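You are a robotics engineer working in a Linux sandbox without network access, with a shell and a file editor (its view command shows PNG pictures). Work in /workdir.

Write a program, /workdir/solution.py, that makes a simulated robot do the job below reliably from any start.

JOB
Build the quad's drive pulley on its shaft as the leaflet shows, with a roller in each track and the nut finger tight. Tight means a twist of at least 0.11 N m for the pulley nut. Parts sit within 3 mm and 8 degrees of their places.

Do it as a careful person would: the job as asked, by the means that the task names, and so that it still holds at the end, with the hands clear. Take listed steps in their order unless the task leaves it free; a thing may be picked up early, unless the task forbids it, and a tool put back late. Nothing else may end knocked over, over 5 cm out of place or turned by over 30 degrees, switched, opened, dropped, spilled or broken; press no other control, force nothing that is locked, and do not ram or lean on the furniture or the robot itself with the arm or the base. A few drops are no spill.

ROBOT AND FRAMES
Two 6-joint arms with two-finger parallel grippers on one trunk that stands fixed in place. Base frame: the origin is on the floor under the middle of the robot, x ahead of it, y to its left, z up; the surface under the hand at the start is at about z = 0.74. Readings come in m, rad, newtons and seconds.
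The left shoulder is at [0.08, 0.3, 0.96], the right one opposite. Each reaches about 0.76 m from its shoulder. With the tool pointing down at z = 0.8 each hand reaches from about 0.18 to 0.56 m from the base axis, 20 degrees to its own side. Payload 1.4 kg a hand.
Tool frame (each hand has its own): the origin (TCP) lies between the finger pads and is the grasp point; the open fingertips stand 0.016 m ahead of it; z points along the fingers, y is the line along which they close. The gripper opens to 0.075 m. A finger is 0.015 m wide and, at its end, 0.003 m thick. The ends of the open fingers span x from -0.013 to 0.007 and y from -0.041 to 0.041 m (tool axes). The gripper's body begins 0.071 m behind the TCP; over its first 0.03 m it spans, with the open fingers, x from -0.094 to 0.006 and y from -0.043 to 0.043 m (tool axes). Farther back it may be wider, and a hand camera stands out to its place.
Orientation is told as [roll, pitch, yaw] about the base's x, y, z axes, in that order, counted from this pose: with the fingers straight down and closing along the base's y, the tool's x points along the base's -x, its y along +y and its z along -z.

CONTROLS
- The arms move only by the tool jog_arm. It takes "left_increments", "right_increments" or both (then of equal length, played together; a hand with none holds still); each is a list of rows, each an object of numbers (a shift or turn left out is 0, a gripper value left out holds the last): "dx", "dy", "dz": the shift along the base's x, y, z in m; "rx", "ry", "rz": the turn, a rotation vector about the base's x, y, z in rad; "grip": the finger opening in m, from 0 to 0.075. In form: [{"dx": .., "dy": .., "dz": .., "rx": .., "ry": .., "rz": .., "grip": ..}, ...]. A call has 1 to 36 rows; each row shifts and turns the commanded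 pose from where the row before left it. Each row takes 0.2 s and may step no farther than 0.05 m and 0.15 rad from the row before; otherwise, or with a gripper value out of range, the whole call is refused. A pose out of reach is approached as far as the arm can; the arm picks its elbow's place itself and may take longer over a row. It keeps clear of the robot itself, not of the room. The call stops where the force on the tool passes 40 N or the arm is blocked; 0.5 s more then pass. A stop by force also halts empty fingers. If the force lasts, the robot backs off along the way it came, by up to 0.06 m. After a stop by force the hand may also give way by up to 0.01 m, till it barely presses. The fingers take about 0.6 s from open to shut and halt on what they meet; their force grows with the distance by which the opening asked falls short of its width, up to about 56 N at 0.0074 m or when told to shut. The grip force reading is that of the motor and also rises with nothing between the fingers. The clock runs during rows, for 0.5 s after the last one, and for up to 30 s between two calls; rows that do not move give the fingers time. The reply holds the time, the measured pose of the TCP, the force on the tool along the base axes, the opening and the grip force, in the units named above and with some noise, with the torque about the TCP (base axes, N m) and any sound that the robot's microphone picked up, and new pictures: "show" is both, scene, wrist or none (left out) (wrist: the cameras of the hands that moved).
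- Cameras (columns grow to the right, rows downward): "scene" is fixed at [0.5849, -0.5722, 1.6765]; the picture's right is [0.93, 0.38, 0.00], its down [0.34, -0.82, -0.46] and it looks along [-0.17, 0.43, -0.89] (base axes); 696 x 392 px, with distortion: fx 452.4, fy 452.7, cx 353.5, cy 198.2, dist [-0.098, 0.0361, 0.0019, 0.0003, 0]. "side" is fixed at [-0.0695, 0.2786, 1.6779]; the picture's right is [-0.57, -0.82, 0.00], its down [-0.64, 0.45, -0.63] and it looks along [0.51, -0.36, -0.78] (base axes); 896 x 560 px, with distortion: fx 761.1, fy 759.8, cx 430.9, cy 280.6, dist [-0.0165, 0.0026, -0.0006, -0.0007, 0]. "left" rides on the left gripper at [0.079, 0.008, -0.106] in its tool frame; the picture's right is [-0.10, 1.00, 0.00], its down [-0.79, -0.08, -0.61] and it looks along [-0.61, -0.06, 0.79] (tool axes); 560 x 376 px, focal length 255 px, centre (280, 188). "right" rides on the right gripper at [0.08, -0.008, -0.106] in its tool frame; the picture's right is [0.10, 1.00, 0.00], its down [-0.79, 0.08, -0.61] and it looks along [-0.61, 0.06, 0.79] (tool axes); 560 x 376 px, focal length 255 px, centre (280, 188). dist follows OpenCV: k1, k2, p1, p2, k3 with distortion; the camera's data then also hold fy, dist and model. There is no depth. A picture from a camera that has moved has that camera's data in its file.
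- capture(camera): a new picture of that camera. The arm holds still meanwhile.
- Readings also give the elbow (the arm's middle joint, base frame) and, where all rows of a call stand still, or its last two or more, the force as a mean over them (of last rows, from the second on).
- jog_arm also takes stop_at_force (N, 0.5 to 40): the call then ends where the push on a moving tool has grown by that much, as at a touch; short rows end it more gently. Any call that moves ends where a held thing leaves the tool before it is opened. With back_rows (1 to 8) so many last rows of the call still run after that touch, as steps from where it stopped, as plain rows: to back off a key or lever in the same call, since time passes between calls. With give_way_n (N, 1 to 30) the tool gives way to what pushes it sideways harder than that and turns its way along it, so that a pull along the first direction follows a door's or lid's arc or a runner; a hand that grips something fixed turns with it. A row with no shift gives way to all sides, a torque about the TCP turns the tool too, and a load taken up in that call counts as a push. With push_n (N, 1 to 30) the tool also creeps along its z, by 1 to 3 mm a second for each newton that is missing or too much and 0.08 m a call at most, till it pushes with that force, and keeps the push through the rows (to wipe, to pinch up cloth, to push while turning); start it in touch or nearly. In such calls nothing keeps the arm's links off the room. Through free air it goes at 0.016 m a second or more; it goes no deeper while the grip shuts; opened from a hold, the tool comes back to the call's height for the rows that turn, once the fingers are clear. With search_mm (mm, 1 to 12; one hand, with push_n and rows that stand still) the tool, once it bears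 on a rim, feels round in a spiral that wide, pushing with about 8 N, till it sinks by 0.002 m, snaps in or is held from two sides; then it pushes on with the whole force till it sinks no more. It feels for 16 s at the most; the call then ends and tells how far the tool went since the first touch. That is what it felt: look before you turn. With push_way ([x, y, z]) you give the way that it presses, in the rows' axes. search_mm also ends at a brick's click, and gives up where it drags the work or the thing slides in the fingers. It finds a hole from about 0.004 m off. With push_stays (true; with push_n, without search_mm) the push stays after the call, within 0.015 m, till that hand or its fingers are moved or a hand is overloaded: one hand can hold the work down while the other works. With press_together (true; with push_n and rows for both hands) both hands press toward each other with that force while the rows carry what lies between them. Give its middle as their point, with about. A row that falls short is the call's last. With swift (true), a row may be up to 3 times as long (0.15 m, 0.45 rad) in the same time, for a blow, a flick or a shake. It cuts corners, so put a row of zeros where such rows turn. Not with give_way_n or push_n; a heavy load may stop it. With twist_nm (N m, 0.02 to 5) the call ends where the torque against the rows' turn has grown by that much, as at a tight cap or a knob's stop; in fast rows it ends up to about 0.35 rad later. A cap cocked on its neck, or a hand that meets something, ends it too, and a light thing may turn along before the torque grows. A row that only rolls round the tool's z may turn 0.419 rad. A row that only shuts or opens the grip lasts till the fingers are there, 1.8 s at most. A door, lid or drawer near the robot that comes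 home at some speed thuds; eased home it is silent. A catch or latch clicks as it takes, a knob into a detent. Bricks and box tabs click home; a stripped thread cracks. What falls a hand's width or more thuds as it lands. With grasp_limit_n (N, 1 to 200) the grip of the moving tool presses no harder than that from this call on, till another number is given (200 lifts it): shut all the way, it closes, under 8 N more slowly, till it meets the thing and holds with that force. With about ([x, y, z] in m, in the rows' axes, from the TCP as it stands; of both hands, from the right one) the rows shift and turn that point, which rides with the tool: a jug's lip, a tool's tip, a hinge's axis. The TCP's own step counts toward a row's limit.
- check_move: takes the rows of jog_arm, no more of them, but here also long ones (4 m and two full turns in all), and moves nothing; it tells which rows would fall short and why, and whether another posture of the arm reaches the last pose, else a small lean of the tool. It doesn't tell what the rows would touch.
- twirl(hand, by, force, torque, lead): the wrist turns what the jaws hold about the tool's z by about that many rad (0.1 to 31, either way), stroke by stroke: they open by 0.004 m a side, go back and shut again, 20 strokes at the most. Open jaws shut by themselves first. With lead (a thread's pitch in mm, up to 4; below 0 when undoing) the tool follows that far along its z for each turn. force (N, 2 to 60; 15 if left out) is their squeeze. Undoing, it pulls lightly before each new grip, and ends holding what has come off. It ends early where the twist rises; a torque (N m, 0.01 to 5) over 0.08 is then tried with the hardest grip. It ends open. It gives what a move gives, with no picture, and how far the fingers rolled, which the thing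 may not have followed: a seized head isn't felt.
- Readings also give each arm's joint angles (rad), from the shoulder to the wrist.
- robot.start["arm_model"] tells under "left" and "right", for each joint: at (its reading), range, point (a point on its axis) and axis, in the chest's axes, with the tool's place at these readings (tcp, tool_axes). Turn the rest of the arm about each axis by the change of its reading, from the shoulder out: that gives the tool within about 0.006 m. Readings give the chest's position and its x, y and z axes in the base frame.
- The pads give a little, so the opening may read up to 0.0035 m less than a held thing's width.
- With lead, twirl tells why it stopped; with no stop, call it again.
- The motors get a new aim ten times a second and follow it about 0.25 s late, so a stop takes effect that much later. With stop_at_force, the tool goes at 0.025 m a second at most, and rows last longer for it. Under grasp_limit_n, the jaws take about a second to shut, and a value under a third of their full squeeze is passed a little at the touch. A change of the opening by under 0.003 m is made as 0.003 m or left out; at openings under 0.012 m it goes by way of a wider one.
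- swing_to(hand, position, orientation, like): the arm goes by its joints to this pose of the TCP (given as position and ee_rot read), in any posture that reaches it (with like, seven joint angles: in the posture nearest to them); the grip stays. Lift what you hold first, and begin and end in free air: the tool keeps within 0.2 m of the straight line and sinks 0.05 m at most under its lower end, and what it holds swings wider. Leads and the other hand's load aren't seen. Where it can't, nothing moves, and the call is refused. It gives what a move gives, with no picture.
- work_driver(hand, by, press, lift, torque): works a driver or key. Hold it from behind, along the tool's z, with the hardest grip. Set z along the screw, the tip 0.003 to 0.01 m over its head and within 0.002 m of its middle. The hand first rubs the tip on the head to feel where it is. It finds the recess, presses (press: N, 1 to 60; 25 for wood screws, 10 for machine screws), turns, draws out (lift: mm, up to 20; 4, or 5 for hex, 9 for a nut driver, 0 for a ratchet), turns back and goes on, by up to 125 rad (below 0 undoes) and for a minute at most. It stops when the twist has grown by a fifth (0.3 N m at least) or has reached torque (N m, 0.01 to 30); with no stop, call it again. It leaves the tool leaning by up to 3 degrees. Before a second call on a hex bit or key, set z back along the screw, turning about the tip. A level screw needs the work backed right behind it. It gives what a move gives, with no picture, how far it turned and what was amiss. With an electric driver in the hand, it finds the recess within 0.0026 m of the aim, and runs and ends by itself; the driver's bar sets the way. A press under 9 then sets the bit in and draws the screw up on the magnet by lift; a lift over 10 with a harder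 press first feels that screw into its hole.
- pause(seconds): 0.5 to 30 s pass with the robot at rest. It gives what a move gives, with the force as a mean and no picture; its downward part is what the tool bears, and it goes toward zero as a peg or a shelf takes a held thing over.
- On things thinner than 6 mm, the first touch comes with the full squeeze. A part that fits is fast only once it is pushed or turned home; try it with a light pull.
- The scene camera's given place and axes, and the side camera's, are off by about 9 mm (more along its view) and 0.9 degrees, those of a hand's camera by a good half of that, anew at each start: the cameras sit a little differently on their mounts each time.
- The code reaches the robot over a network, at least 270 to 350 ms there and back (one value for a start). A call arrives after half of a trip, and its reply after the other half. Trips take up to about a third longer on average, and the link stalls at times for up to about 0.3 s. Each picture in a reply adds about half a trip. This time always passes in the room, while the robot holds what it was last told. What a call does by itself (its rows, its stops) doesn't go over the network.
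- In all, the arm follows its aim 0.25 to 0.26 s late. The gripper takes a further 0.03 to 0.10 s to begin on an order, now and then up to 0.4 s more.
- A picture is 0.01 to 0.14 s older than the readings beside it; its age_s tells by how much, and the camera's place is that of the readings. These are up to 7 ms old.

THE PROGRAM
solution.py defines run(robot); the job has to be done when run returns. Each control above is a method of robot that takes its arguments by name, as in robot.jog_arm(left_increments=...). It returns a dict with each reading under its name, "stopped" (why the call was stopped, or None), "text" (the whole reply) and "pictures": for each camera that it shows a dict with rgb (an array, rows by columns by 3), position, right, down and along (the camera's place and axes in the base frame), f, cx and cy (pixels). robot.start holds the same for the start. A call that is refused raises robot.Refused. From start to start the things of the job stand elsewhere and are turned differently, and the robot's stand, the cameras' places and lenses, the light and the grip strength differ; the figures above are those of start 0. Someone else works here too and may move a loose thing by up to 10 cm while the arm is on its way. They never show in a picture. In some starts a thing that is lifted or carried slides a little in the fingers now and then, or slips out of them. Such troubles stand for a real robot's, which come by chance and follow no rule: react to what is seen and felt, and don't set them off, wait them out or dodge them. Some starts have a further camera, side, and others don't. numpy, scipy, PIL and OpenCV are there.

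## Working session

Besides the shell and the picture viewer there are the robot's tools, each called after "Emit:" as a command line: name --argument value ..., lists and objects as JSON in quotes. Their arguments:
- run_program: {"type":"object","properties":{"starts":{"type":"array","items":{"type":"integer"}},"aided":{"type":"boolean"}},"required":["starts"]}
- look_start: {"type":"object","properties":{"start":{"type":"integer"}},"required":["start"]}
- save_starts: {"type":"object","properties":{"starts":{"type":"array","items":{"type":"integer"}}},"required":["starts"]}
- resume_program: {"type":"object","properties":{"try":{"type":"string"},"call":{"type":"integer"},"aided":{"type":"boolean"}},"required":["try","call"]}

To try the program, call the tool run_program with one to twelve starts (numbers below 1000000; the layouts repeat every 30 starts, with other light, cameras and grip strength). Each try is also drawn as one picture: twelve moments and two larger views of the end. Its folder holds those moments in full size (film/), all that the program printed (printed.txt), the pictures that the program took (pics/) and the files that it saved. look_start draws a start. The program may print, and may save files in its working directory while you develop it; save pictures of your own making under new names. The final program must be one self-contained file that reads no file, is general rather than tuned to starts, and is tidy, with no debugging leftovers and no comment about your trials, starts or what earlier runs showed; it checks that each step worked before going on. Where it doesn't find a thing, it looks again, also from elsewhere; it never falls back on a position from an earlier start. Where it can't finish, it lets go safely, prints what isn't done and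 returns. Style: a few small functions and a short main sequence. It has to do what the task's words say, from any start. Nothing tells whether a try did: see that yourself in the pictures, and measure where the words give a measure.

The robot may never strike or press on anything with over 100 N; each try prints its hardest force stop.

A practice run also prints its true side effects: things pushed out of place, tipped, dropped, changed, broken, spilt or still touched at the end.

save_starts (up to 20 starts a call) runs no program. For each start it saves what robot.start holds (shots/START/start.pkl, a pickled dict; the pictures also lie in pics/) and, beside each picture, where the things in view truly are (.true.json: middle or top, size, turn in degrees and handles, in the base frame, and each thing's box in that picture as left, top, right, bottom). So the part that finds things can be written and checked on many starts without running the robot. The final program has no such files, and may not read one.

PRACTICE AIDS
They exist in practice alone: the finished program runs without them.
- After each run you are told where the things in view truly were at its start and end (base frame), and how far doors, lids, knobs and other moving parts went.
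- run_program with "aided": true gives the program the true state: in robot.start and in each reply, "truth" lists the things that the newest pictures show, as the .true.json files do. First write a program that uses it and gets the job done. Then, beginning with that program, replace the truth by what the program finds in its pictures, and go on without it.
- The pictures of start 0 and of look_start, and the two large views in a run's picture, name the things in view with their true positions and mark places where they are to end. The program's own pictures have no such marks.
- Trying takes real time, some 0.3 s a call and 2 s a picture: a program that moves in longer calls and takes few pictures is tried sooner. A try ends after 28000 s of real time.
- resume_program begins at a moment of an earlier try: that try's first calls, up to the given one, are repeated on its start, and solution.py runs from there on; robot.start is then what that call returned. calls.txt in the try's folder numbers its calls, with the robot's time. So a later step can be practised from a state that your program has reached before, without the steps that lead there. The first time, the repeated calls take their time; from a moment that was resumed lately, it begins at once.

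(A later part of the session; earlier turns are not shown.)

```bash
cd /workdir && wc -l src/*.py && cat src/a_geom.py src/b_shape.py src/c_models.py
```

```text
   95 src/a_geom.py
   74 src/b_shape.py
  101 src/c_models.py
  153 src/d_filter.py
  162 src/e_view.py
   98 src/f_arm.py
  229 src/g_cell.py
  324 src/h_job.py
 1236 total
"""Builds the drive pulley on its shaft.

Outline models of the parts are fitted to the hand cameras' pictures. One filter holds the parts'
places together with the arms' reading errors, so that every look also calibrates the arms.
The hand that carries a part sees both the part and the shaft, and lets it down by feel.
"""
import contextlib
import functools
import itertools
import math

import cv2
import numpy as np
from scipy.spatial.transform import Rotation

MM, DEG = 0.001, math.pi / 180
TABLE, TRAVEL, OPEN, BODY, BODY_TOP = 0.74, 0.90, 0.075, 0.18, 0.88
SEEN, UNSEEN, EDGE_NOISE, EDGE_BIAS = 0.14, 0.25, 0.8, 0.3
UP = np.array([0.0, 0.0, 1.0])
DOWN = np.diag([-1.0, 1.0, -1.0])
GRID = np.array([(x, y, 0) for x in np.arange(.18, .82, .003) for y in np.arange(-.58, .55, .003)])
inv, norm = np.linalg.inv, np.linalg.norm


class Trouble(Exception):
    """A step did not work."""


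class Slipped(Trouble):
    """A part has left the fingers."""


# ---------------------------------------------------------------- geometry

def rot(vector):
    return cv2.Rodrigues(np.array(vector, float))[0]


def rot_vector(R):
    return Rotation.from_matrix(R).as_rotvec()


def pose(p=(0, 0, 0), R=None):
    T = np.eye(4)
    T[:3, 3] = p
    if R is not None:
        T[:3, :3] = R
    return T


def upright(x, y, z, yaw=0.0):
    return pose((x, y, z), rot(UP * yaw))


def apply(T, points):
    return points @ T[:3, :3].T + T[:3, 3]


def shifted(T, by):
    return pose(T[:3, 3] + by, T[:3, :3])


def nudged(T, step):
    return pose(T[:3, 3] + step[:3], rot(step[3:]) @ T[:3, :3])


def step_between(A, B):
    return np.r_[B[:3, 3] - A[:3, 3], rot_vector(B[:3, :3] @ A[:3, :3].T)]


def turned(T, centre, vector):
    return pose(centre, rot(vector)) @ pose(-np.asarray(centre)) @ T


def wrap(angle, period=2 * math.pi):
    return (angle + period / 2) % period - period / 2


def bearing(v):
    return math.atan2(v[1], v[0])


def along(angle):
    return np.array([math.cos(angle), math.sin(angle), 0.0])


def lean(T):
    return math.acos(min(1.0, max(-1.0, T[2, 2])))


def aim(heading, tilt):
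    """Tool axes: the jaws close level, the fingers lean out along the heading by the tilt."""
    return rot(UP * heading) @ rot([0, -tilt, 0]) @ DOWN


# ---------------------------------------------------------------- outline models (mm)

# How a material differs from what lies beside it: in lightness, coolness and greenness.
ANY, LIGHT, DARK, GREY = (0, 0, 0), (1, 0, 0), (-1, 0, 0), (.7, 1, 0)
COOL, BRASS, GREEN, SOOT, SLATE = (0, 1.3, 0), (0, -1.3, 0), (0, 0, 3), (-.7, .5, -1), (-.8, 1, 0)


def ring(r, z, count, look, inward=(-1, 0)):
    """Edge samples as rows of: point, direction, the side on which the material lies, its look."""
    a = (np.arange(count) + .5) * 2 * math.pi / count
    out = np.c_[np.cos(a), np.sin(a), 0 * a]
    return np.c_[r * out + z * UP, np.cross(UP, out), inward[0] * out + inward[1] * UP, np.tile(look, (count, 1))]


def line(a, b, count, look, inward=(0, 0, 1)):
    span = np.subtract(b, a)
    points = a + np.outer((np.arange(count) + .5) / count, span)
    return np.c_[points, np.tile(np.r_[span / norm(span), inward, look], (count, 1))]


def spun(edges, degrees):
    rows = np.vstack(edges)
    return np.vstack([np.c_[(rows[:, :9].reshape(-1, 3) @ rot(UP * a * DEG).T).reshape(-1, 9), rows[:, 9:]]
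                      for a in degrees])


def mirrored(edges):
    rows = np.vstack(edges)
    return np.vstack([rows, rows * ([1, -1, 1] * 3 + [1, 1, 1])])


class Shape:
    """Fixed edges, the flanks of cones and of a slab, and a round hull that hides what is behind it."""

    def __init__(self, edges, hull=(), cones=(), slab=None, laid=np.eye(4)):
        self.fixed, self.cones, self.slab, self.laid = np.vstack(edges), cones, slab, laid
        self.hull = np.reshape(hull, (-1, 2)) * MM

    def edges(self, eye):
        rows, eye = [self.fixed], eye / MM
        for (r0, z0, r1, z1, look), side in itertools.product(self.cones, (-1, 1)):
            touch = (r0 + (r1 - r0) * (eye[2] - z0) / (z1 - z0)) / (norm(eye[:2]) + 1e-9)
            if abs(touch) < .9:
                out = along(bearing(eye) + side * math.acos(touch))
                count = int(np.clip(math.hypot(r1 - r0, z1 - z0) / 2, 4, 16))
                rows.append(line(r0 * out + z0 * UP, r1 * out + z1 * UP, count, look, -out))
        for k, side in itertools.product((0, 1) if self.slab else (), (-1, 1)):
            out, half = side * np.eye(3)[k], .96 * self.slab[1 - k] * np.eye(3)[1 - k]
            middle = out * self.slab[k] + UP * self.slab[2] * (eye @ out < self.slab[k])
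            rows.append(line(middle - half, middle + half, 28, GREEN, -out))
        rows = np.vstack(rows)
        rows[:, :3] *= MM
        return rows

    def hides(self, T, points, eye):
        points, eye = (apply(inv(T @ self.laid), p) for p in (points, eye))
        ray = (eye - points) / norm(eye - points, axis=1)[:, None]
        hidden = np.zeros(len(points), bool)
        for (r0, z0), (r1, z1) in zip(self.hull[:-1], self.hull[1:]):
            if z0 == z1:
                t = (z0 - points[:, 2]) / (ray[:, 2] + 1e-12)
                r = norm(points[:, :2] + t[:, None] * ray[:, :2], axis=1)
                hidden |= (t > 1.5 * MM) & (r > min(r0, r1)) & (r < max(r0, r1))
                continue
            slope = (r1 - r0) / (z1 - z0)
            r, dr = r0 + slope * (points[:, 2] - z0), slope * ray[:, 2]
            a = (ray[:, :2] ** 2).sum(1) - dr * dr + 1e-12
            b = (points[:, :2] * ray[:, :2]).sum(1) - r * dr
            root = b * b - a * ((points[:, :2] ** 2).sum(1) - r * r)
            for side in (-1, 1):
                t = (side * np.sqrt(abs(root)) - b) / a
                z = points[:, 2] + t * ray[:, 2]
                hidden |= (root > 0) & (t > 1.5 * MM) & (z > min(z0, z1)) & (z < max(z0, z1))
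        return hidden


def shaft_shape():
    hull = [(15, 6), (15, 21), (7, 21), (7, 100.5), (5.8, 100.5), (5.8, 120.2), (0, 120.2)]
    return Shape([ring(15, 6, 20, SOOT), ring(15, 21, 20, ANY), ring(5.6, 120.2, 10, ANY)], hull,
                 [(15, 6, 15, 21, SOOT), (7, 21, 7, 100, ANY)], (61.7, 75.6, 6))


def finned_shape():
    return Shape([ring(55, 8.8, 72, GREY), ring(14.6, 20.7, 28, BRASS), ring(14.4, 29.7, 28, BRASS),
                  ring(7.3, 30, 20, LIGHT, (1, 0))],
                 [(15, 0), (55, 7), (55, 8.8), (14.6, 20.7), (14.6, 30), (7.3, 30)], [(14.6, 21, 14.6, 30, BRASS)])


def sleeve_shape(r, flank, top):
    return Shape([ring(r - .2, 0.5, 20, flank), ring(r - .1, 39, 32, top), ring(7.4, 39.4, 24, LIGHT, (1, 0))],
                 [(r, 0), (r, 39.4), (7.3, 39.4)], [(r, 1, r, 39, flank)])


def sliding_shape():
    walls = [line((17, 7.6, 22.7), (38, 7.6, 22.7), 6, LIGHT, (0, 1, 0)),
             line((17, 10, 22.7), (38, 10, 22.7), 6, LIGHT, (0, -1, 0))]
    rib = [line((39.2, 1.8, 38), (45.9, 1.8, 38), 5, LIGHT, (0, -1, 0)),
           line((39.2, 0, 38), (39.2, 1.8, 38), 1, LIGHT, (1, 0, 0))]
    rings = [ring(55, 12.9, 48, GREY), ring(49, 38, 64, GREY), ring(45.9, 38, 64, LIGHT, (1, 0)),
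             ring(16.55, 36.1, 28, LIGHT), ring(14, 36.1, 28, BRASS)]
    hull = [(15, 0), (55, 11), (55, 12.9), (49, 13.3), (49, 38), (45.9, 38), (45.9, 26.3), (30, 13.8),
            (16.55, 13.8), (16.55, 36.1), (12.3, 36.1)]
    return Shape(rings + [spun([mirrored(walls)], range(30, 360, 60)), spun([mirrored(rib)], (0, 120, 240))], hull)


def ramp_shape():
    slide = [line((35.3, 0, 8.7), (35.3, 9.5, 8.7), 3, SOOT, (1, 0, 0)),
             line((35.3, 9.55, 8.7), (43.5, 9.55, 8.7), 4, SOOT, (0, -1, 0)),
             line((38.3, 2.5, 8.7), (43.5, 2.5, 8.7), 3, ANY),
             line((43.5, 9.55, 0), (43.5, 9.55, 8.5), 4, SOOT, (0, -1, 0)),
             line((43.5, 2.5, 0), (43.5, 2.5, 8.5), 4, ANY)]
    rim = np.vstack([ring(44, 0, 72, BRASS, (-1, 1)), ring(44, 3.1, 72, BRASS)])
    rim = rim[abs(wrap(np.arctan2(rim[:, 1], rim[:, 0]), 120 * DEG)) > 14 * DEG]
    rings = [rim, ring(12.9, 25, 28, ANY), ring(7.25, 25, 20, ANY)]
    return Shape(rings + [spun([mirrored(slide)], (0, 120, 240))], [(44, 0), (44, 3.1), (12.9, 16.9), (12.9, 25), (7.25, 25)],
                 [(36, 6.65, 12.9, 16.9, BRASS), (12.9, 17, 12.9, 25, BRASS)])


def roller_shape():
    return Shape([ring(8.6, -6.9, 16, COOL, (-1, 3)), ring(8.6, 6.9, 16, COOL, (-1, -3))],
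                 [(0, -7), (8.6, -7), (8.6, 7), (0, 7)], [(9, -6, 9, 6, COOL)], laid=pose(9 * MM * UP, rot([90 * DEG, 0, 0])))


def washer_shape():
    return Shape([ring(13.9, 0.7, 32, SOOT), ring(13.9, 3.4, 32, ANY), ring(6.5, 3.4, 16, ANY)],
                 [(13.8, 0), (13.8, 3.4), (6.5, 3.4)])


def nut_shape(flat, foot, top):
    corner = flat * math.tan(30 * DEG)
    face = [line((flat, -corner, 0), (flat, corner, 0), 5, foot), line((flat, corner, 0), (flat, corner, 10), 4, ANY),
            line((flat, -corner, 10), (flat, corner, 10), 5, top, (-1, 0, 0))]
    return Shape([ring(6, 10, 20, LIGHT, (1, 0)), spun(face, range(30, 360, 60))], [(flat, 0), (flat, 10), (6, 10)])


def fingers_shape(gap):
    edges = np.vstack([line((-5.85, 0, 12.3), (-16.5, 0, .8), 5, DARK, (0, 1, 0)),
                       line((-16.5, 0, .8), (-49.9, 2.3, -36), 14, DARK, (0, 1, 0)),
                       line((6.4, 2.75, 14), (6.5, 7.3, -12), 10, DARK, (0, -1, 0)),
                       line((6.55, 10.45, -20), (6.55, 19.65, -42), 10, DARK, (0, -1, 0)),
                       line((6.4, .3, 14), (6.4, 2.5, 14), 3, DARK, (-1, 0, -1))])
    edges[:, 1] += gap / MM / 2
    return Shape([mirrored([edges])])


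def gripper_outlines(gap):
    """Corners of the two fingers and of the gripper's body, in the tool's axes."""
    finger = np.array([(6.4, 0, 15), (6.4, 3, 15), (6.5, 8, -13), (6.5, 27, -56), (6.5, 27, -70), (-75, 0, -70),
                       (-50, 0, -36), (-16.5, 0, 1), (-6, 0, 12.5)]) * MM + (0, gap / 2, 0)
    body = np.array([(6.5, 50, -60), (6.5, -50, -60), (0, -50, -130), (0, 50, -130)]) * MM
    return finger, finger * (1, -1, 1), body


# Mean and spread of a surface's tint, as logarithms of its ratio to the table's.
WOOD, BOARD = ((0, 0, 0), (.3, .07, .04)), ((-.05, -.33, .06), (.35, .13, .05))
PAINT, BLUE = ((-.48, .4, .46), (.3, .15, .12)), ((-.2, 1.4, -.1), (.45, .5, .15))
ALLOY, CAST = ((.19, .25, -.02), (.25, .08, .04)), ((-.3, .27, -.02), (.25, .08, .04))
GOLD, BRONZE = ((-.2, -.47, .22), (.4, .16, .08)), ((-.4, -.9, .3), (.45, .3, .12))
BUSH = (-1.5, -1, .28), (.45, .45, .18)
STEEL, SHINE = ((-.33, .11, 0), (.3, .08, .03)), ((.05, .24, -.02), (.35, .09, .04))
HOLE, BLACK = ((-1.1, .25, -.03), (.45, .2, .06)), ((-.7, .32, -.04), (.35, .15, .05))


def patch(paint, r, z, count=10):
    return paint, ring(r, z, count, ANY)[:, :3] * MM


SHAFT_PATCHES = [patch(PAINT, 54, 6, 16), patch(WOOD, 102, 0, 16), patch(HOLE, 11, 15)]
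FINNED_PATCHES = [patch(ALLOY, 45, 12), patch(BRONZE, 11, 28), patch(WOOD, 78, 0)]
SLEEVE_PATCHES = [patch(HOLE, 3, 40, 4), patch(SHINE, 10, 40), patch(STEEL, 6, 8, 6), patch(WOOD, 38, 20)]
SLIDING_PATCHES = [patch(CAST, 40, 30), patch(CAST, 25, 30), patch(BUSH, 7, 36), patch(WOOD, 80, 15)]
RAMP_PATCHES = [patch(GOLD, 30, 9), patch(GOLD, 19, 14), patch(WOOD, 60, 0)]
ROLLER_PATCHES = [patch(BLUE, 4, 11, 6)]
WASHER_PATCHES = [patch(BLACK, 10.3, 4), patch(BOARD, 1.5, 4, 3), patch(BOARD, 19, -6)]
NUT_PATCHES = [patch(STEEL, 7.5, 6), patch(BOARD, 17, -6)]
```

```bash
cd /workdir && cat src/d_filter.py src/e_view.py
```

```text
# ---------------------------------------------------------------- the filter

def adjoint(T):
    R = T[:3, :3]
    return np.block([[R, np.cross(T[:3, 3], R.T).T], [0 * R, R]])


def doubt(mm, degrees):
    return np.r_[np.ones(3) * mm * MM, np.ones(3) * degrees * DEG]


class Belief:
    """The joint uncertainty of all frames: six entries each, a shift and a turn in the frame's own axes."""

    def __init__(self):
        self.frames, self.P = [], np.zeros((0, 0))

    def add(self, frame):
        self.frames.append(frame)
        self.P = np.pad(self.P, (0, 6))
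        return slice(len(self.P) - 6, len(self.P))

    def loosen(self, frame, sigma, keep=1.0, about=(0, 0, 0)):
        root = adjoint(pose(about)) * sigma
        self.P[frame.slots] *= keep
        self.P[:, frame.slots] *= keep
        self.P[frame.slots, frame.slots] += root @ root.T

    def refine(self, rounds):
        """An iterated update. Each round gives weighted rows and misses, taken at the estimate so far."""
        total = np.zeros(len(self.P))
        for rows, misses in rounds:
            information = rows.T @ rows
            after = np.linalg.solve(np.eye(len(total)) + self.P @ information, self.P)
            step = after @ (rows.T @ misses + information @ total) - total
            total += step
            for frame in self.frames:
                frame.correct(step[frame.slots])
        self.P = (after + after.T) / 2


class Frame:
    """A pose on a parent frame, or in the room."""

    def __init__(self, belief, shape=None):
        self.belief, self.shape, self.slots = belief, shape, belief.add(self)
        self.parent, self.local = None, np.eye(4)

    @property
    def T(self):
        return self.parent.T @ self.local if self.parent else self.local

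    @property
    def place(self):
        return self.T[:3, 3].copy()

    @property
    def yaw(self):
        return bearing(self.T[:3, 1]) - 90 * DEG

    def put(self, T, sigma, parent=None):
        self.hang(T, parent)
        self.belief.loosen(self, sigma, keep=0)
        return self

    def hang(self, T, parent=None):
        """Gives the frame another pose and parent, and keeps the uncertainty that it has."""
        change = np.eye(len(self.belief.P))
        change[self.slots] = adjoint(inv(T)) @ (self.twists() - (parent.twists() if parent else 0))
        self.belief.P = change @ self.belief.P @ change.T
        self.parent, self.local = parent, inv(parent.T) @ T if parent else T

    def twists(self):
        """How the filter's entries move this frame."""
        J = self.parent.twists() if self.parent else np.zeros((6, len(self.belief.P)))
        J[:, self.slots] = adjoint(self.T)
        return J

    def correct(self, step):
        self.local = self.local @ pose(step[:3], rot(step[3:]))


SLOP = doubt(.9, .15)


class Chain(Frame):
    """An arm's six joints. Its entries in the filter are the errors of their readings."""
    USED = [0, 1, 3, 4, 5, 6]

    def __init__(self, belief, start, side):
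        super().__init__(belief)
        model, chest = start['arm_model'][side], pose(start['chest position'], np.transpose(start['chest axes']))
        self.zero, self.limits, points, axes = (np.array(model[k])[self.USED] for k in ('at', 'range', 'point', 'axis'))
        self.points, self.axes = apply(chest, points), axes @ chest[:3, :3].T / norm(axes, axis=1)[:, None]
        self.tool = chest @ pose(model['tcp'], Rotation.from_matrix(np.transpose(model['tool_axes'])).as_matrix())
        self.errors = np.zeros(6)
        self.set(self.zero)
        belief.loosen(self, np.full(6, 3.5 * DEG))
        tip_shift = (adjoint(inv(self.T)) @ self.twists())[:3]
        belief.refine([(tip_shift / (4 * MM), np.zeros(3))])

    def forward(self, angles):
        """The tool's pose, and a point on each joint's axis with its direction."""
        T, points, axes = np.eye(4), [], []
        for point, axis, angle in zip(self.points, self.axes, angles - self.zero):
            points.append(apply(T, point))
            axes.append(T[:3, :3] @ axis)
            T = turned(T, points[-1], axes[-1] * angle)
        return T @ self.tool, np.array(points), np.array(axes)

    def toward(self, goal, angles):
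        """How far the tool is from a goal, and a step of the joints that brings it nearer."""
        T, points, axes = self.forward(angles)
        miss = step_between(T, goal) * [1, 1, 1, .2, .2, .2]
        J = np.c_[np.cross(axes, T[:3, 3] - points), .2 * axes].T
        step = np.linalg.solve(J.T @ J + 2e-5 * np.eye(6), J.T @ miss)
        return norm(miss), step * min(1, .4 / (abs(step).max() + 1e-9))

    def solve(self, goal, angles, slack=1e-4):
        """Joint readings for a true pose of the tool, or None where it is out of reach by more than the slack."""
        tries = []
        for _ in range(30):
            miss, step = self.toward(goal, angles + self.errors)
            tries.append((miss, tuple(angles)))
            if miss < 2e-5:
                break
            angles = np.clip(angles + step, *(self.limits + [.04, -.04]).T)
        miss, angles = min(tries)
        return np.array(angles) if miss < slack else None

    def read(self, reply, side):
        """Takes the joint angles, made finer by the reading of the tool's pose."""
        angles = np.array(reply[side + '_joint angles'])[self.USED]
        T = pose(reply[side + '_position'], Rotation.from_euler('xyz', reply[side + '_ee_rot']).as_matrix() @ DOWN)
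        for _ in range(2):
            angles = angles + self.toward(T, angles)[1]
        self.set(angles)

    def set(self, angles):
        self.angles = angles
        self.local, points, axes = self.forward(angles + self.errors)
        self.screws = np.c_[np.cross(points, axes), axes].T

    def twists(self):
        J = np.zeros((6, len(self.belief.P)))
        J[:, self.slots] = self.screws
        return J

    def correct(self, step):
        self.errors = self.errors + step
        self.set(self.angles)


# ---------------------------------------------------------------- pictures

def sample(image, uv):
    flat = uv.reshape(-1, uv.shape[-2], 2).astype(np.float32)
    return cv2.remap(image, flat[..., 0], flat[..., 1], cv2.INTER_LINEAR).reshape(uv.shape[:-1] + image.shape[2:])


class Outline:
    """The edge samples of a shape that a view shows, with their places and normals in the picture."""

    def __init__(self, view, shape, T, others=(), masked=True, most=1000):
        eye = view.camera.place
        axes = T @ shape.laid
        edges = shape.edges(apply(inv(axes), eye))
        points = apply(axes, edges[:, :3])
        seen = ~shape.hides(T, points, eye)
        self.total = seen.sum()
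        if masked:
            seen &= sample(view.free, view.project(points)) > 0
        for other in others if seen.any() else ():
            seen &= ~other.shape.hides(other.T, points, eye)
        keep = np.flatnonzero(seen)
        if len(keep) > most:
            keep = keep[np.linspace(0, len(keep) - 1, most).astype(int)]
        self.count, self.points, self.looks = len(keep), points[keep], edges[keep, 9:]
        self.uv, self.shifts = view.project(self.points), view.shifts(self.points)
        tangent, inward = (np.einsum('nij,nj->ni', self.shifts[..., :3], edges[keep, k:k + 3] @ axes[:3, :3].T) for k in (3, 6))
        normals = tangent[:, ::-1] * (-1, 1) / (norm(tangent, axis=1)[:, None] + 1e-9)
        self.normals = normals * np.where((normals * inward).sum(1) < 0, -1, 1)[:, None]


class View:
    """A hand camera's picture, as lightness, coolness and greenness beside those of the table."""

    def __init__(self, picture, arm):
        self.camera, self.focal = arm.camera, picture['f']
        self.centre = np.array([picture['cx'], picture['cy']]) - .5
        colours = cv2.GaussianBlur(picture['rgb'].astype(np.float32), (0, 0), .6)
        if arm.table_colour is None:
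            uv = self.project(GRID[(abs(GRID[:, :2] - (.44, 0)) < (.16, .4)).all(1)] + UP * TABLE)
            arm.table_colour = np.median(sample(colours, uv[(abs(uv - self.centre * (1, .4)) < self.centre * (1, .4)).all(1)][::3]), 0)
        mix = np.float32([[1 / 3, -1, -.5], [1 / 3, 0, 1], [1 / 3, 1, -.5]])
        self.features = colours / arm.table_colour @ mix
        self.tints = np.log((cv2.GaussianBlur(colours, (0, 0), .6) + 4) / (arm.table_colour + 4)) @ mix
        free = np.ones(colours.shape[:2], np.uint8)
        for corners in gripper_outlines(arm.gap) if arm.fingers_known else ():
            cv2.fillPoly(free, [np.rint(self.project(apply(arm.hand.T, corners))).astype(np.int32)], 0)
        self.free = cv2.erode(free, np.ones((7, 7)), borderValue=0)
        slopes = np.stack([cv2.Sobel(self.features, -1, 1, 0), cv2.Sobel(self.features, -1, 0, 1)]) / 8
        steep = np.sqrt((slopes ** 2).sum((0, 3))) + 1e-6
        sharp = np.clip(2 * (steep / cv2.GaussianBlur(steep, (0, 0), 3) - 1), 0, 1)
        slopes *= (self.free * sharp / np.hypot(steep, .04))[..., None]
        self.slopes = {blur: [cv2.GaussianBlur(s, (0, 0), blur) for s in slopes] for blur in (2.5, 1.5, .7)}

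    def project(self, points):
        local = apply(inv(self.camera.T), points)
        return self.focal * local[..., :2] / np.maximum(local[..., 2:], .01) + self.centre

    def shifts(self, points):
        """How points move in the picture under a twist about the room's origin."""
        local, R = apply(inv(self.camera.T), points), self.camera.T[:3, :3]
        depth = np.maximum(local[:, 2, None, None], .01)
        slide = self.focal / depth * (R.T[:2] - local[:, :2, None] / depth * R.T[2])
        return np.concatenate([slide, np.cross(points[:, None], slide)], axis=2)

    def score(self, outline, uv, blur):
        """How well the picture's edges bear out an outline that is laid at these pixels."""
        looks = outline.looks / (norm(outline.looks, axis=1)[:, None] + 1e-9)
        across = sum(sample(self.slopes[blur][k], uv) * outline.normals[:, k:k + 1].astype(np.float32) for k in (0, 1))
        agree, unsigned = np.einsum('...nc,nc->...', across, looks), ~outline.looks.any(1)
        return (agree + (norm(across[..., unsigned, :], axis=-1) - .05).sum(-1)) / outline.count

    def edge_misses(self, outline, width):
        """The distance to the nearest fitting edge across each sample, and a weight for it."""
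        steps = np.arange(-width - 1, width + 1.01, .5)
        profile = sample(self.features, outline.uv[:, None] + steps[:, None] * outline.normals[:, None])
        slope, steps = profile[:, 2:] - profile[:, :-2], steps[2:-2]
        strength = np.where(outline.looks.any(1)[:, None], (slope * outline.looks[:, None]).sum(2), norm(slope, axis=2))
        before, here, after = strength[:, :-2], strength[:, 1:-1], strength[:, 2:]
        peaks = (here >= before) & (here >= after) & (here > .025)
        merit = peaks * np.sqrt(np.clip(here, 0, .3)) * np.exp(-1.5 * (steps / width) ** 2)
        best = np.arange(outline.count), merit.argmax(1)
        a, b, c = before[best], here[best], after[best]
        misses = steps[best[1]] + np.clip(.25 * (a - c) / np.minimum(a - 2 * b + c, -1e-6), -.25, .25)
        return misses, np.clip(b / .08, 0, 1) * peaks[best] / (1 + (4 * misses / width) ** 2)

    def relative(self, body):
        return body.twists() - self.camera.twists()

    def snap(self, body, others):
        """Tries poses of a body within its uncertainty and takes the best as a rough measurement."""
        outline = Outline(self, body.shape, body.T, others, masked=False, most=110)
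        if outline.count < 10 or sample(self.free, outline.uv).mean() < .3:
            return False
        J, belief = self.relative(body), body.belief
        values, vectors = np.linalg.eigh(J @ belief.P @ J.T)
        root = vectors * np.sqrt(np.maximum(values, 0))
        _, reach, turn = np.linalg.svd((outline.shifts @ root).reshape(-1, 6) / math.sqrt(outline.count), False)
        modes, best = outline.shifts @ root @ turn.T, np.zeros((1, 6))
        random = np.random.default_rng(0)
        for blur, spread in ((2.5, 99), (2.5, 4), (1.5, 2), (1.5, 1), (.7, .5)):
            count = int(np.clip(200 * reach[0], 400, 6000)) if spread == 99 else 600
            tries = random.normal(size=(count, 6)) * np.minimum(1.3, spread / (reach + 1e-9))
            tries = np.vstack([best, tries + best[random.integers(len(best), size=count)]])
            scores = self.score(outline, outline.uv + np.einsum('nij,kj->kni', modes, tries), blur)
            order = np.argsort(.002 * (tries ** 2).sum(1) - scores)
            best = tries[order[:6]]
        uv = outline.uv + modes @ best[0]
        if scores[order[0]] < SEEN * max(.4, sample(self.free, uv).mean()):
            return False
        weight = 1.5 / math.sqrt(outline.count)
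        belief.refine([(weight * (outline.shifts @ J).reshape(2 * outline.count, -1), weight * (uv - outline.uv).ravel())])
        return True

    def measure(self, body, others, width):
        """Weighted rows and misses of a body's edges, allowing for an outline that is a little fat or thin."""
        outline = Outline(self, body.shape, body.T, others)
        if not outline.count:
            return np.zeros((0, len(body.belief.P) + 1))
        misses, weights = self.edge_misses(outline, width)
        across = np.einsum('ni,nij->nj', outline.normals, outline.shifts)
        weights = np.sqrt(weights)[:, None] / EDGE_NOISE
        table, fat = weights * np.c_[across @ self.relative(body), misses], weights * EDGE_BIAS
        total = 1 + (fat ** 2).sum()
        return table - fat @ (fat.T @ table) / (total + math.sqrt(total))

    def fit(self, bodies, others=()):
        """Refines the filter on those of the bodies that the picture shows, and returns them."""
        blockers = {body: [other for other in others if other is not body] for body in bodies}
        plainest = sorted(bodies, key=lambda body: -Outline(self, body.shape, body.T, blockers[body]).count)
        seen = [body for body in plainest if self.snap(body, blockers[body])]
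        if seen:
            tables = (np.vstack([self.measure(body, blockers[body], width) for body in seen]) for width in (4, 3, 3, 2, 2, 2))
            seen[0].belief.refine((table[:, :-1], table[:, -1]) for table in tables)
        return seen

    def rate(self, shape, T, others=(), blur=.7):
        outline = Outline(self, shape, T, others)
        return self.score(outline, outline.uv, blur) if outline.count > .2 * outline.total else 0.0

    def best_posture(self, shape, poses, others):
        """The pose that fits best when each may slide by some pixels, and its score."""
        slides = np.array(list(itertools.product(np.arange(-9, 9.1, .75), repeat=2)))[:, None]
        outlines = (Outline(self, shape, T, others) for T in poses)
        scores = [self.score(outline, outline.uv + slides, .7).max() if outline.count > 10 else 0 for outline in outlines]
        return poses[np.argmax(scores)], max(scores)

    def likeness(self, paint):
        mean, spread = np.float32(paint)
        return np.where(self.free, np.exp(-.5 * (((self.tints - mean) / spread) ** 2).sum(2)), np.float32(UNSEEN))

    def scan(self, patches, places):
        """How well the colours round each of the places fit a part's patches."""
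        score = np.ones(len(places))
        shown = np.flatnonzero((abs(self.project(places) - self.centre) < self.centre).all(1))
        for paint, points in patches if len(shown) else ():
            uv = np.clip(self.project(places[shown, None] + points), 0, 2 * self.centre)
            likeness = self.likeness(paint)
            score[shown] *= np.concatenate([sample(likeness, uv[k:k + 30000]) for k in range(0, len(uv), 30000)]).mean(1)
        return np.isin(np.arange(len(places)), shown) * score ** (1 / len(patches))
```

```bash
cd /workdir && cat src/f_arm.py src/g_cell.py
```

```text
# ---------------------------------------------------------------- arms

class Arm:
    """One arm with its hand and camera. Poses are true ones, as far as the filter knows them."""

    def __init__(self, robot, belief, side):
        self.robot, self.side, self.chain = robot, side, Chain(belief, robot.start, side)
        self.base, self.fingers_known = self.chain.points[0], False
        self.chain.read(robot.start, side)
        self.home = self.chain.angles
        self.hand = Frame(belief).put(self.chain.T, SLOP, self.chain)
        self.read(robot.start)
        picture = robot.start['pictures'][side]
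        axes = Rotation.from_matrix(np.c_[picture['right'], picture['down'], picture['along']]).as_matrix()
        self.camera = Frame(belief).put(pose(picture['position'], axes), doubt((4.7, 3.5, 5.5), .35), self.hand)
        self.table_colour = self.load = None
        self.fingers = Frame(belief).put(self.hand.T, doubt(.2, .1), self.hand)
        self.aimed = self.chain.forward(self.chain.angles)[0]

    def read(self, reply):
        before = self.chain.T
        self.chain.read(reply, self.side)
        self.gap, self.force = reply[self.side + '_finger_gap'], np.array(reply[self.side + '_contact_force'])
        way = norm(step_between(before, self.chain.T) * [1, 1, 1, .15, .15, .15])
        keep = math.exp(-way / .25)
        self.hand.local = nudged(np.eye(4), keep * step_between(np.eye(4), self.hand.local))
        self.hand.belief.loosen(self.hand, SLOP * math.sqrt(1.02 - keep ** 2), keep)

    def jog(self, steps=(), rest=0, grip=None, **options):
        rows = [dict(zip(('dx', 'dy', 'dz', 'rx', 'ry', 'rz'), step.tolist())) for step in [*steps, *np.zeros((rest, 6))]]
        if grip is not None:
            rows[0]['grip'], self.load = float(np.clip(grip, 0, OPEN)), None
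        for first in range(0, len(rows), 36):
            reply = self.robot.jog_arm(**{self.side + '_increments': rows[first:first + 36]}, **options)
            self.read(reply)
            if self.load and self.gap < self.load.width - .005:
                lost, self.load = self.load, None
                raise Slipped(f'the {lost.name} has slipped out')
            if reply['stopped']:
                self.aimed = self.chain.forward(self.chain.angles)[0]
                break
        return reply

    def move(self, *goals, speed=.12, onward=False, **options):
        """Straight moves through the goals, from the measured pose or (onward) from the pose last aimed at."""
        angles = self.chain.angles
        path, steps = [self.aimed if onward else self.chain.forward(angles)[0]], []
        for goal in goals:
            angles = self.chain.solve(goal @ inv(self.hand.local), angles, .03)
            if angles is None:
                raise Trouble('a pose is out of reach')
            path.append(self.chain.forward(angles)[0])
            step = step_between(*path[-2:])
            rows = math.ceil(max(norm(step[:3]) / (.2 * speed), norm(step[3:]) / min(.14, 1.2 * speed), 1))
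            steps += [step / rows] * rows
        self.aimed = path[-1]
        return self.jog(steps, **options)

    def miss(self, goal):
        return step_between(self.hand.T, goal)

    def settle(self, goal, tolerance=1.5 * MM, tries=6, **options):
        """Repeats a move until the soft joints have really brought the hand there."""
        for _ in range(tries):
            if norm(self.miss(goal) * [1, 1, .5, .05, .05, .05]) < tolerance or self.force[2] > 25:
                break
            self.move(goal, **options)

    def view(self):
        picture = self.jog(rest=1, show='wrist')['pictures'][self.side]
        if not self.fingers_known:
            self.fingers.shape = fingers_shape(self.gap)
            self.fingers_known = bool(View(picture, self).fit([self.fingers]))
        return View(picture, self)

    def travel(self, goal, height=TRAVEL, **options):
        """Up, across and down again."""
        here, top = self.hand.T, max(height, goal[2, 3])
        if norm(self.miss(goal)[:2]) > .025 or norm(self.miss(goal)[3:]) > .15:
            if here[2, 3] < height - .005:
                self.move(shifted(here, UP * (height - here[2, 3])))
            if goal[2, 3] < top - .005:
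                self.move(shifted(goal, UP * (top - goal[2, 3])), speed=.16)
        return self.move(goal, speed=.16, **options)

    def park(self):
        goal = pose((.27, self.base[1] * 1.1, 1.0), aim(0, 15 * DEG))
        if norm(self.miss(goal)[:3]) > .06:
            self.travel(goal)

    def azimuth(self, point):
        return bearing(point - self.base)

    def reaches(self, goal, spare=.012):
        """Whether a pose lies within reach with some room to spare."""
        return self.chain.solve(shifted(goal, spare * along(self.azimuth(goal[:3, 3]))), self.home) is not None


# ---------------------------------------------------------------- the work place

PAD = np.array([1.7, 0, 11.8]) * MM
HAND_BALLS = np.array([(80, 0, -112, 30), (40, 0, -120, 22), (-44, 0, -140, 45), (-44, 0, -200, 50)] +
                      [(x, side * y, z, r) for side in (-1, 1) for x, y, z, r in
                       ((-15, 30, -92, 22), (-72, 30, -92, 22), (-10, 32, -40, 17), (-40, 36, -55, 19), (0, 25, 5, 9))]) * MM
SURVEY = ((.31, .18, 1.0, 25, 0), (.41, .2, .98, 0, 10), (.45, .15, .96, 25, 24), (.45, .24, .96, 0, 36))
FOUND, LIKELY, FIRM, GENTLE, SEATED = .62, .54, 200, 14, .006
LEAD, TIGHT = 1.75 * MM, .3
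NUDGES = 0, 1.2, -1.2, 0, 2.4, -2.4, 3.6, -3.6
TILTS, SPREAD = np.arange(20, 56, 5) * DEG, np.arange(-60, 61, 15) * DEG


class Part(Frame):
    """Sizes in mm: radius and height, width and height of the grip, and the foot's height at rest and when fitted.

    A second shape tells how the part looks once it has left the table.
    """

    def __init__(self, belief, name, shapes, patches, size, grip=(0, 0), rest=0, seat=0, period=None, flats=False):
        super().__init__(belief, shapes[0])
        self.shapes = shapes
        self.name, self.patches, self.period, self.flats = name, patches, period and period * DEG, flats
        self.radius, self.height, self.width, self.grip, self.rest, self.seat = np.r_[size, grip, rest, seat] * MM
        self.known, self.taken_at, self.tried = False, None, []

    def lay(self, T, sigma):
        self.put(T, sigma)
        self.known = True

    def hang(self, T, parent=None):
        super().hang(T, parent)
        self.shape = self.shapes[-1 if parent else 0]

    @property
    def yaw(self):
        T = self.T
        return math.atan2(T[1, 0] - T[0, 1], T[0, 0] + T[1, 1])

    def postures(self, place):
        """The ways in which the part may lie at a place. A nut that has come off its post leans on it."""
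        level = [upright(*place, yaw) for yaw in (np.arange(0, self.period, 3 * DEG) if self.period else [0])]
        axes = [T[:3, :3] @ along(a * DEG) for T in level for a in range(0, 360, 60)] if self.name == 'nut' else []
        return level + [shifted(turned(level[k // 6], place + .005 * UP, 27 * DEG * axis), -.004 * UP) for k, axis in enumerate(axes)]

    def headings(self, azimuth):
        """The headings from which a hand can take this part, with no finger on the side that it leans on."""
        if not self.flats:
            return azimuth + SPREAD
        offsets = wrap(self.yaw + np.arange(0, 6.28, self.period) - azimuth)
        return [a for a in azimuth + offsets[abs(offsets) < 100 * DEG] if abs(self.T[:3, 2] @ along(a + 90 * DEG)) < .38]

    def skew(self, heading):
        """How far the part stands turned in a hand that takes it from this heading."""
        return 0.0 if self.flats or not self.period else self.yaw - heading

    def grasp(self, heading, tilt, place=None):
        """The hand's pose that holds the part as it lies, or upright at the given place."""
        foot = self.T @ upright(0, 0, 0, -self.yaw) if place is None else pose(place)
        R = aim(heading, tilt)
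        return foot @ pose(UP * self.grip - R @ PAD, R)

    def above(self, seat):
        return self.place[2] - seat.place[2]

    def carried(self, seat, rise):
        """The hand's pose that holds this part so far above its seat."""
        return shifted(seat.T, UP * rise) @ inv(self.local)


class Seat(Frame):
    """Where a part belongs, how far above that it has to come in, and how far it is turned there."""

    def __init__(self, parent, local, entry, sweep=0.0):
        self.parent, self.local, self.entry, self.sweep = parent, local, entry, sweep

    def varied(self, turn=0.0, shift=(0, 0, 0), dip=(0, 0, 0)):
        """The seat moved round the shaft, shifted and tipped, in degrees and mm."""
        change = pose(np.multiply(shift, MM), rot(np.multiply(dip, -DEG)))
        return Seat(self.parent, upright(0, 0, 0, turn * DEG) @ self.local @ change, self.entry, self.sweep)


class Cell:
    def __init__(self, robot):
        belief = self.belief = Belief()
        self.arms = [Arm(robot, belief, side) for side in ('right', 'left')]
        self.shaft = Part(belief, 'shaft', [shaft_shape()], SHAFT_PATCHES, (8, 120.2))
        self.finned = Part(belief, 'finned sheave', [finned_shape()], FINNED_PATCHES, (55, 30), (29.2, 26.5), seat=22)
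        self.sleeve = Part(belief, 'sleeve', [sleeve_shape(12, COOL, GREY), sleeve_shape(11.85, ANY, ANY)],
                           SLEEVE_PATCHES, (12, 40), (24, 30), seat=52)
        self.sliding = Part(belief, 'sliding sheave', [sliding_shape()], SLIDING_PATCHES, (55, 38), (33.1, 30.5), 0, 52, 120)
        self.rollers = [Part(belief, 'roller', [roller_shape()], ROLLER_PATCHES, (11, 18), (14, 13.5), 8, 65.8, 180, True)
                        for _ in range(6)]
        self.ramp = Part(belief, 'ramp plate', [ramp_shape()], RAMP_PATCHES, (44, 25), (25.8, 22.5), 0, 77.5, 120)
        self.washer = Part(belief, 'washer', [washer_shape()], WASHER_PATCHES, (14, 4), (28, 2.5), 16, 102.6)
        self.nut = Part(belief, 'nut', [nut_shape(9.5, COOL, GREY), nut_shape(9.25, SLATE, SLATE)],
                        NUT_PATCHES, (11, 10), (19, 6.5), 16, 106.8, 60, True)
        self.parts = [self.shaft, self.finned, self.sleeve, self.sliding, *self.rollers, self.ramp, self.washer, self.nut]
        self.stack = [self.shaft]
        self.tracks = [Seat(self.sliding, upright(0, 0, 0, a * DEG) @ upright(-.028, 0, .0138), .009) for a in range(30, 360, 60)]

    def others(self, part=None):
        return [other for other in self.parts if other.known and other is not part]

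    def seats(self, part):
        if part in self.rollers:
            return self.tracks
        entry = self.shaft.height - part.seat
        if part is self.ramp:
            return [Seat(self.sliding, upright(0, 0, part.seat - self.sliding.seat, a * DEG), entry) for a in (0, 120, 240)]
        sweep = -60 * (part is self.nut)
        return [Seat(self.shaft, upright(0, 0, part.seat, a * DEG), entry, sweep) for a in range(0, 360, 15)]

    def jostle(self, degrees):
        """The sliding sheave sits loose and may have shifted or turned at a touch."""
        if self.sliding in self.stack:
            self.belief.loosen(self.sliding, doubt((.3, .3, 0), (0, 0, degrees)))

    def use(self, arm):
        for other in self.arms:
            if other is not arm:
                other.park()
        return arm

    def search(self, view, part, least, near=None):
        """The best match for a part in a view by colours and outline, away from the other parts: its merit and pose."""
        places, others, found = GRID + UP * (TABLE + part.rest), self.others(part), None
        if near is not None:
            places = places[norm(places[:, :2] - near[:2], axis=1) < .14]
        scores = view.scan(part.patches, places)
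        best = np.argsort(-scores)[:1500]
        places, scores = places[best], scores[best]
        for other in others:
            scores *= norm(places[:, :2] - other.place[:2], axis=1) > .5 * (part.radius + other.radius)
            if other in self.stack:
                scores *= ~other.shape.hides(other.T, places + UP * part.height / 2, view.camera.place)
        for _ in range(3):
            score, place = scores.max(), places[scores.argmax()]
            if score + .18 <= least:
                break
            T, edges = view.best_posture(part.shape, part.postures(place), others)
            if score + .6 * min(edges, .3) > least:
                least, found = score + .6 * min(edges, .3), T
            scores *= norm(places - place, axis=1) > 1.5 * part.radius
        return least, found

    def survey(self, parts):
        """Looks over the table with both hands for the parts, and calibrates the arms on the shaft's plate."""
        best = dict.fromkeys(parts, LIKELY)
        for arm, (x, y, z, heading, tilt) in itertools.product(self.arms, SURVEY):
            side = np.sign(arm.base[1])
            self.use(arm).travel(pose((x, side * y, z), aim(-side * heading * DEG, tilt * DEG)))
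            view = arm.view()
            if not self.shaft.known:
                _, T = self.search(view, self.shaft, FOUND)
                if T is not None:
                    self.shaft.lay(T, doubt((20, 20, .1), (.02, .02, 2)))
            if self.shaft.known:
                view.fit(self.stack, self.others())
            for part in parts:
                best[part], T = self.search(view, part, best[part])
                if T is not None:
                    part.lay(T, doubt(20, 0))

    def look(self, arm, part=None):
        """Fits the work so far and a further part in a new picture. Tells whether that part was seen."""
        bodies = self.stack + [part] * (part not in [None, *self.stack])
        return part in arm.view().fit(bodies, self.others())

    def clearance(self, T, part):
        """The least distance of the hand and its camera from the table, the robot's body and the other parts."""
        centres, radii = apply(T, HAND_BALLS[:, :3]), HAND_BALLS[:, 3]
        gaps = [centres[:, 2] + 2 * radii * (radii < .01) - TABLE, np.maximum(centres[:, 0] - BODY, centres[:, 2] - BODY_TOP)]
        for other in self.others(part):
            aside = norm(centres[:, :2] - other.place[:2], axis=1) - other.radius
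            gaps.append(np.hypot(np.maximum(aside, 0), np.maximum(centres[:, 2] - other.place[2] - other.height, 0)))
        return (np.array(gaps) - radii).min()

    def workable(self, arm, low, part, clearance=.004, rise=.045, spare=.012):
        return self.clearance(low, part) > clearance and all(arm.reaches(T, spare) for T in (shifted(low, UP * rise), low))

    def viewpoint(self, arm, point, heading, distance=.23):
        """A pose from which the camera has a point in the free part of its picture."""
        sight = apply(arm.camera.local, distance * np.array([0, -.34, .94]))
        for turn, tilt, back in itertools.product((0, -.6, .6), (15, 20, 25, 30, 35, 40, 45, 5), (0, .03, .06)):
            R = aim(heading + turn, tilt * DEG)
            T = pose(point - R @ sight + back * (UP - along(heading + turn)), R)
            if self.workable(arm, T, None, .02):
                return T
        raise Trouble('there is no room to look')

    def way_out(self, part):
        """The shift that takes a loose part out from under the rim of the sheaves on the shaft."""
        apart = (part.place - self.shaft.place) * (1, 1, 0)
        lacking = part.radius + max(other.radius for other in self.stack) + .02 - norm(apart)
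        return max(0, lacking) * along(bearing(apart))

    def nearest_arm(self, point):
        return min(self.arms, key=lambda arm: norm((point - arm.base)[:2]))

    def plan(self, part, seats):
        """The easiest arm, tilt and heading with which to take the part, and the seat to which that leads."""
        ways = []
        arms, tilts = ([self.nearest_arm(part.place)], TILTS[1:4]) if part in self.rollers else (self.arms, TILTS)
        for arm, tilt, seat in itertools.product(arms, tilts, seats):
            azimuth = arm.azimuth(part.place)
            for heading in part.headings(azimuth):
                swing = wrap(seat.yaw + seat.sweep * DEG / 2 - part.skew(heading) - arm.azimuth(seat.place))
                effort = abs(tilt - 28 * DEG) + .3 * (abs(heading - azimuth) + abs(swing)) + 2 * norm((part.place - arm.base)[:2])
                if abs(swing) < 65 * DEG:
                    ways.append((effort + .2 * part.tried.count((arm, tilt)), arm, tilt, heading, seat))

        @functools.cache
        def takes(arm, tilt, heading, spare):
            low = part.grasp(heading, tilt)
            return (self.workable(arm, low, part, spare / 3, spare=spare) and
                    self.workable(arm, shifted(low, self.way_out(part)), part, -1, spare=spare))

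        @functools.cache
        def puts(arm, tilt, heading, seat, spare):
            return all(self.workable(arm, part.grasp(heading + turn, tilt, seat.place), part, -1, seat.entry + .02, spare)
                       for turn in {0, seat.sweep * DEG})

        for spare, (_, arm, tilt, heading, seat) in itertools.product((.012, 0), sorted(ways, key=lambda way: way[0])):
            if takes(arm, tilt, heading, spare) and puts(arm, tilt, seat.yaw - part.skew(heading), seat, spare):
                return arm, tilt, heading, seat
        return None
```

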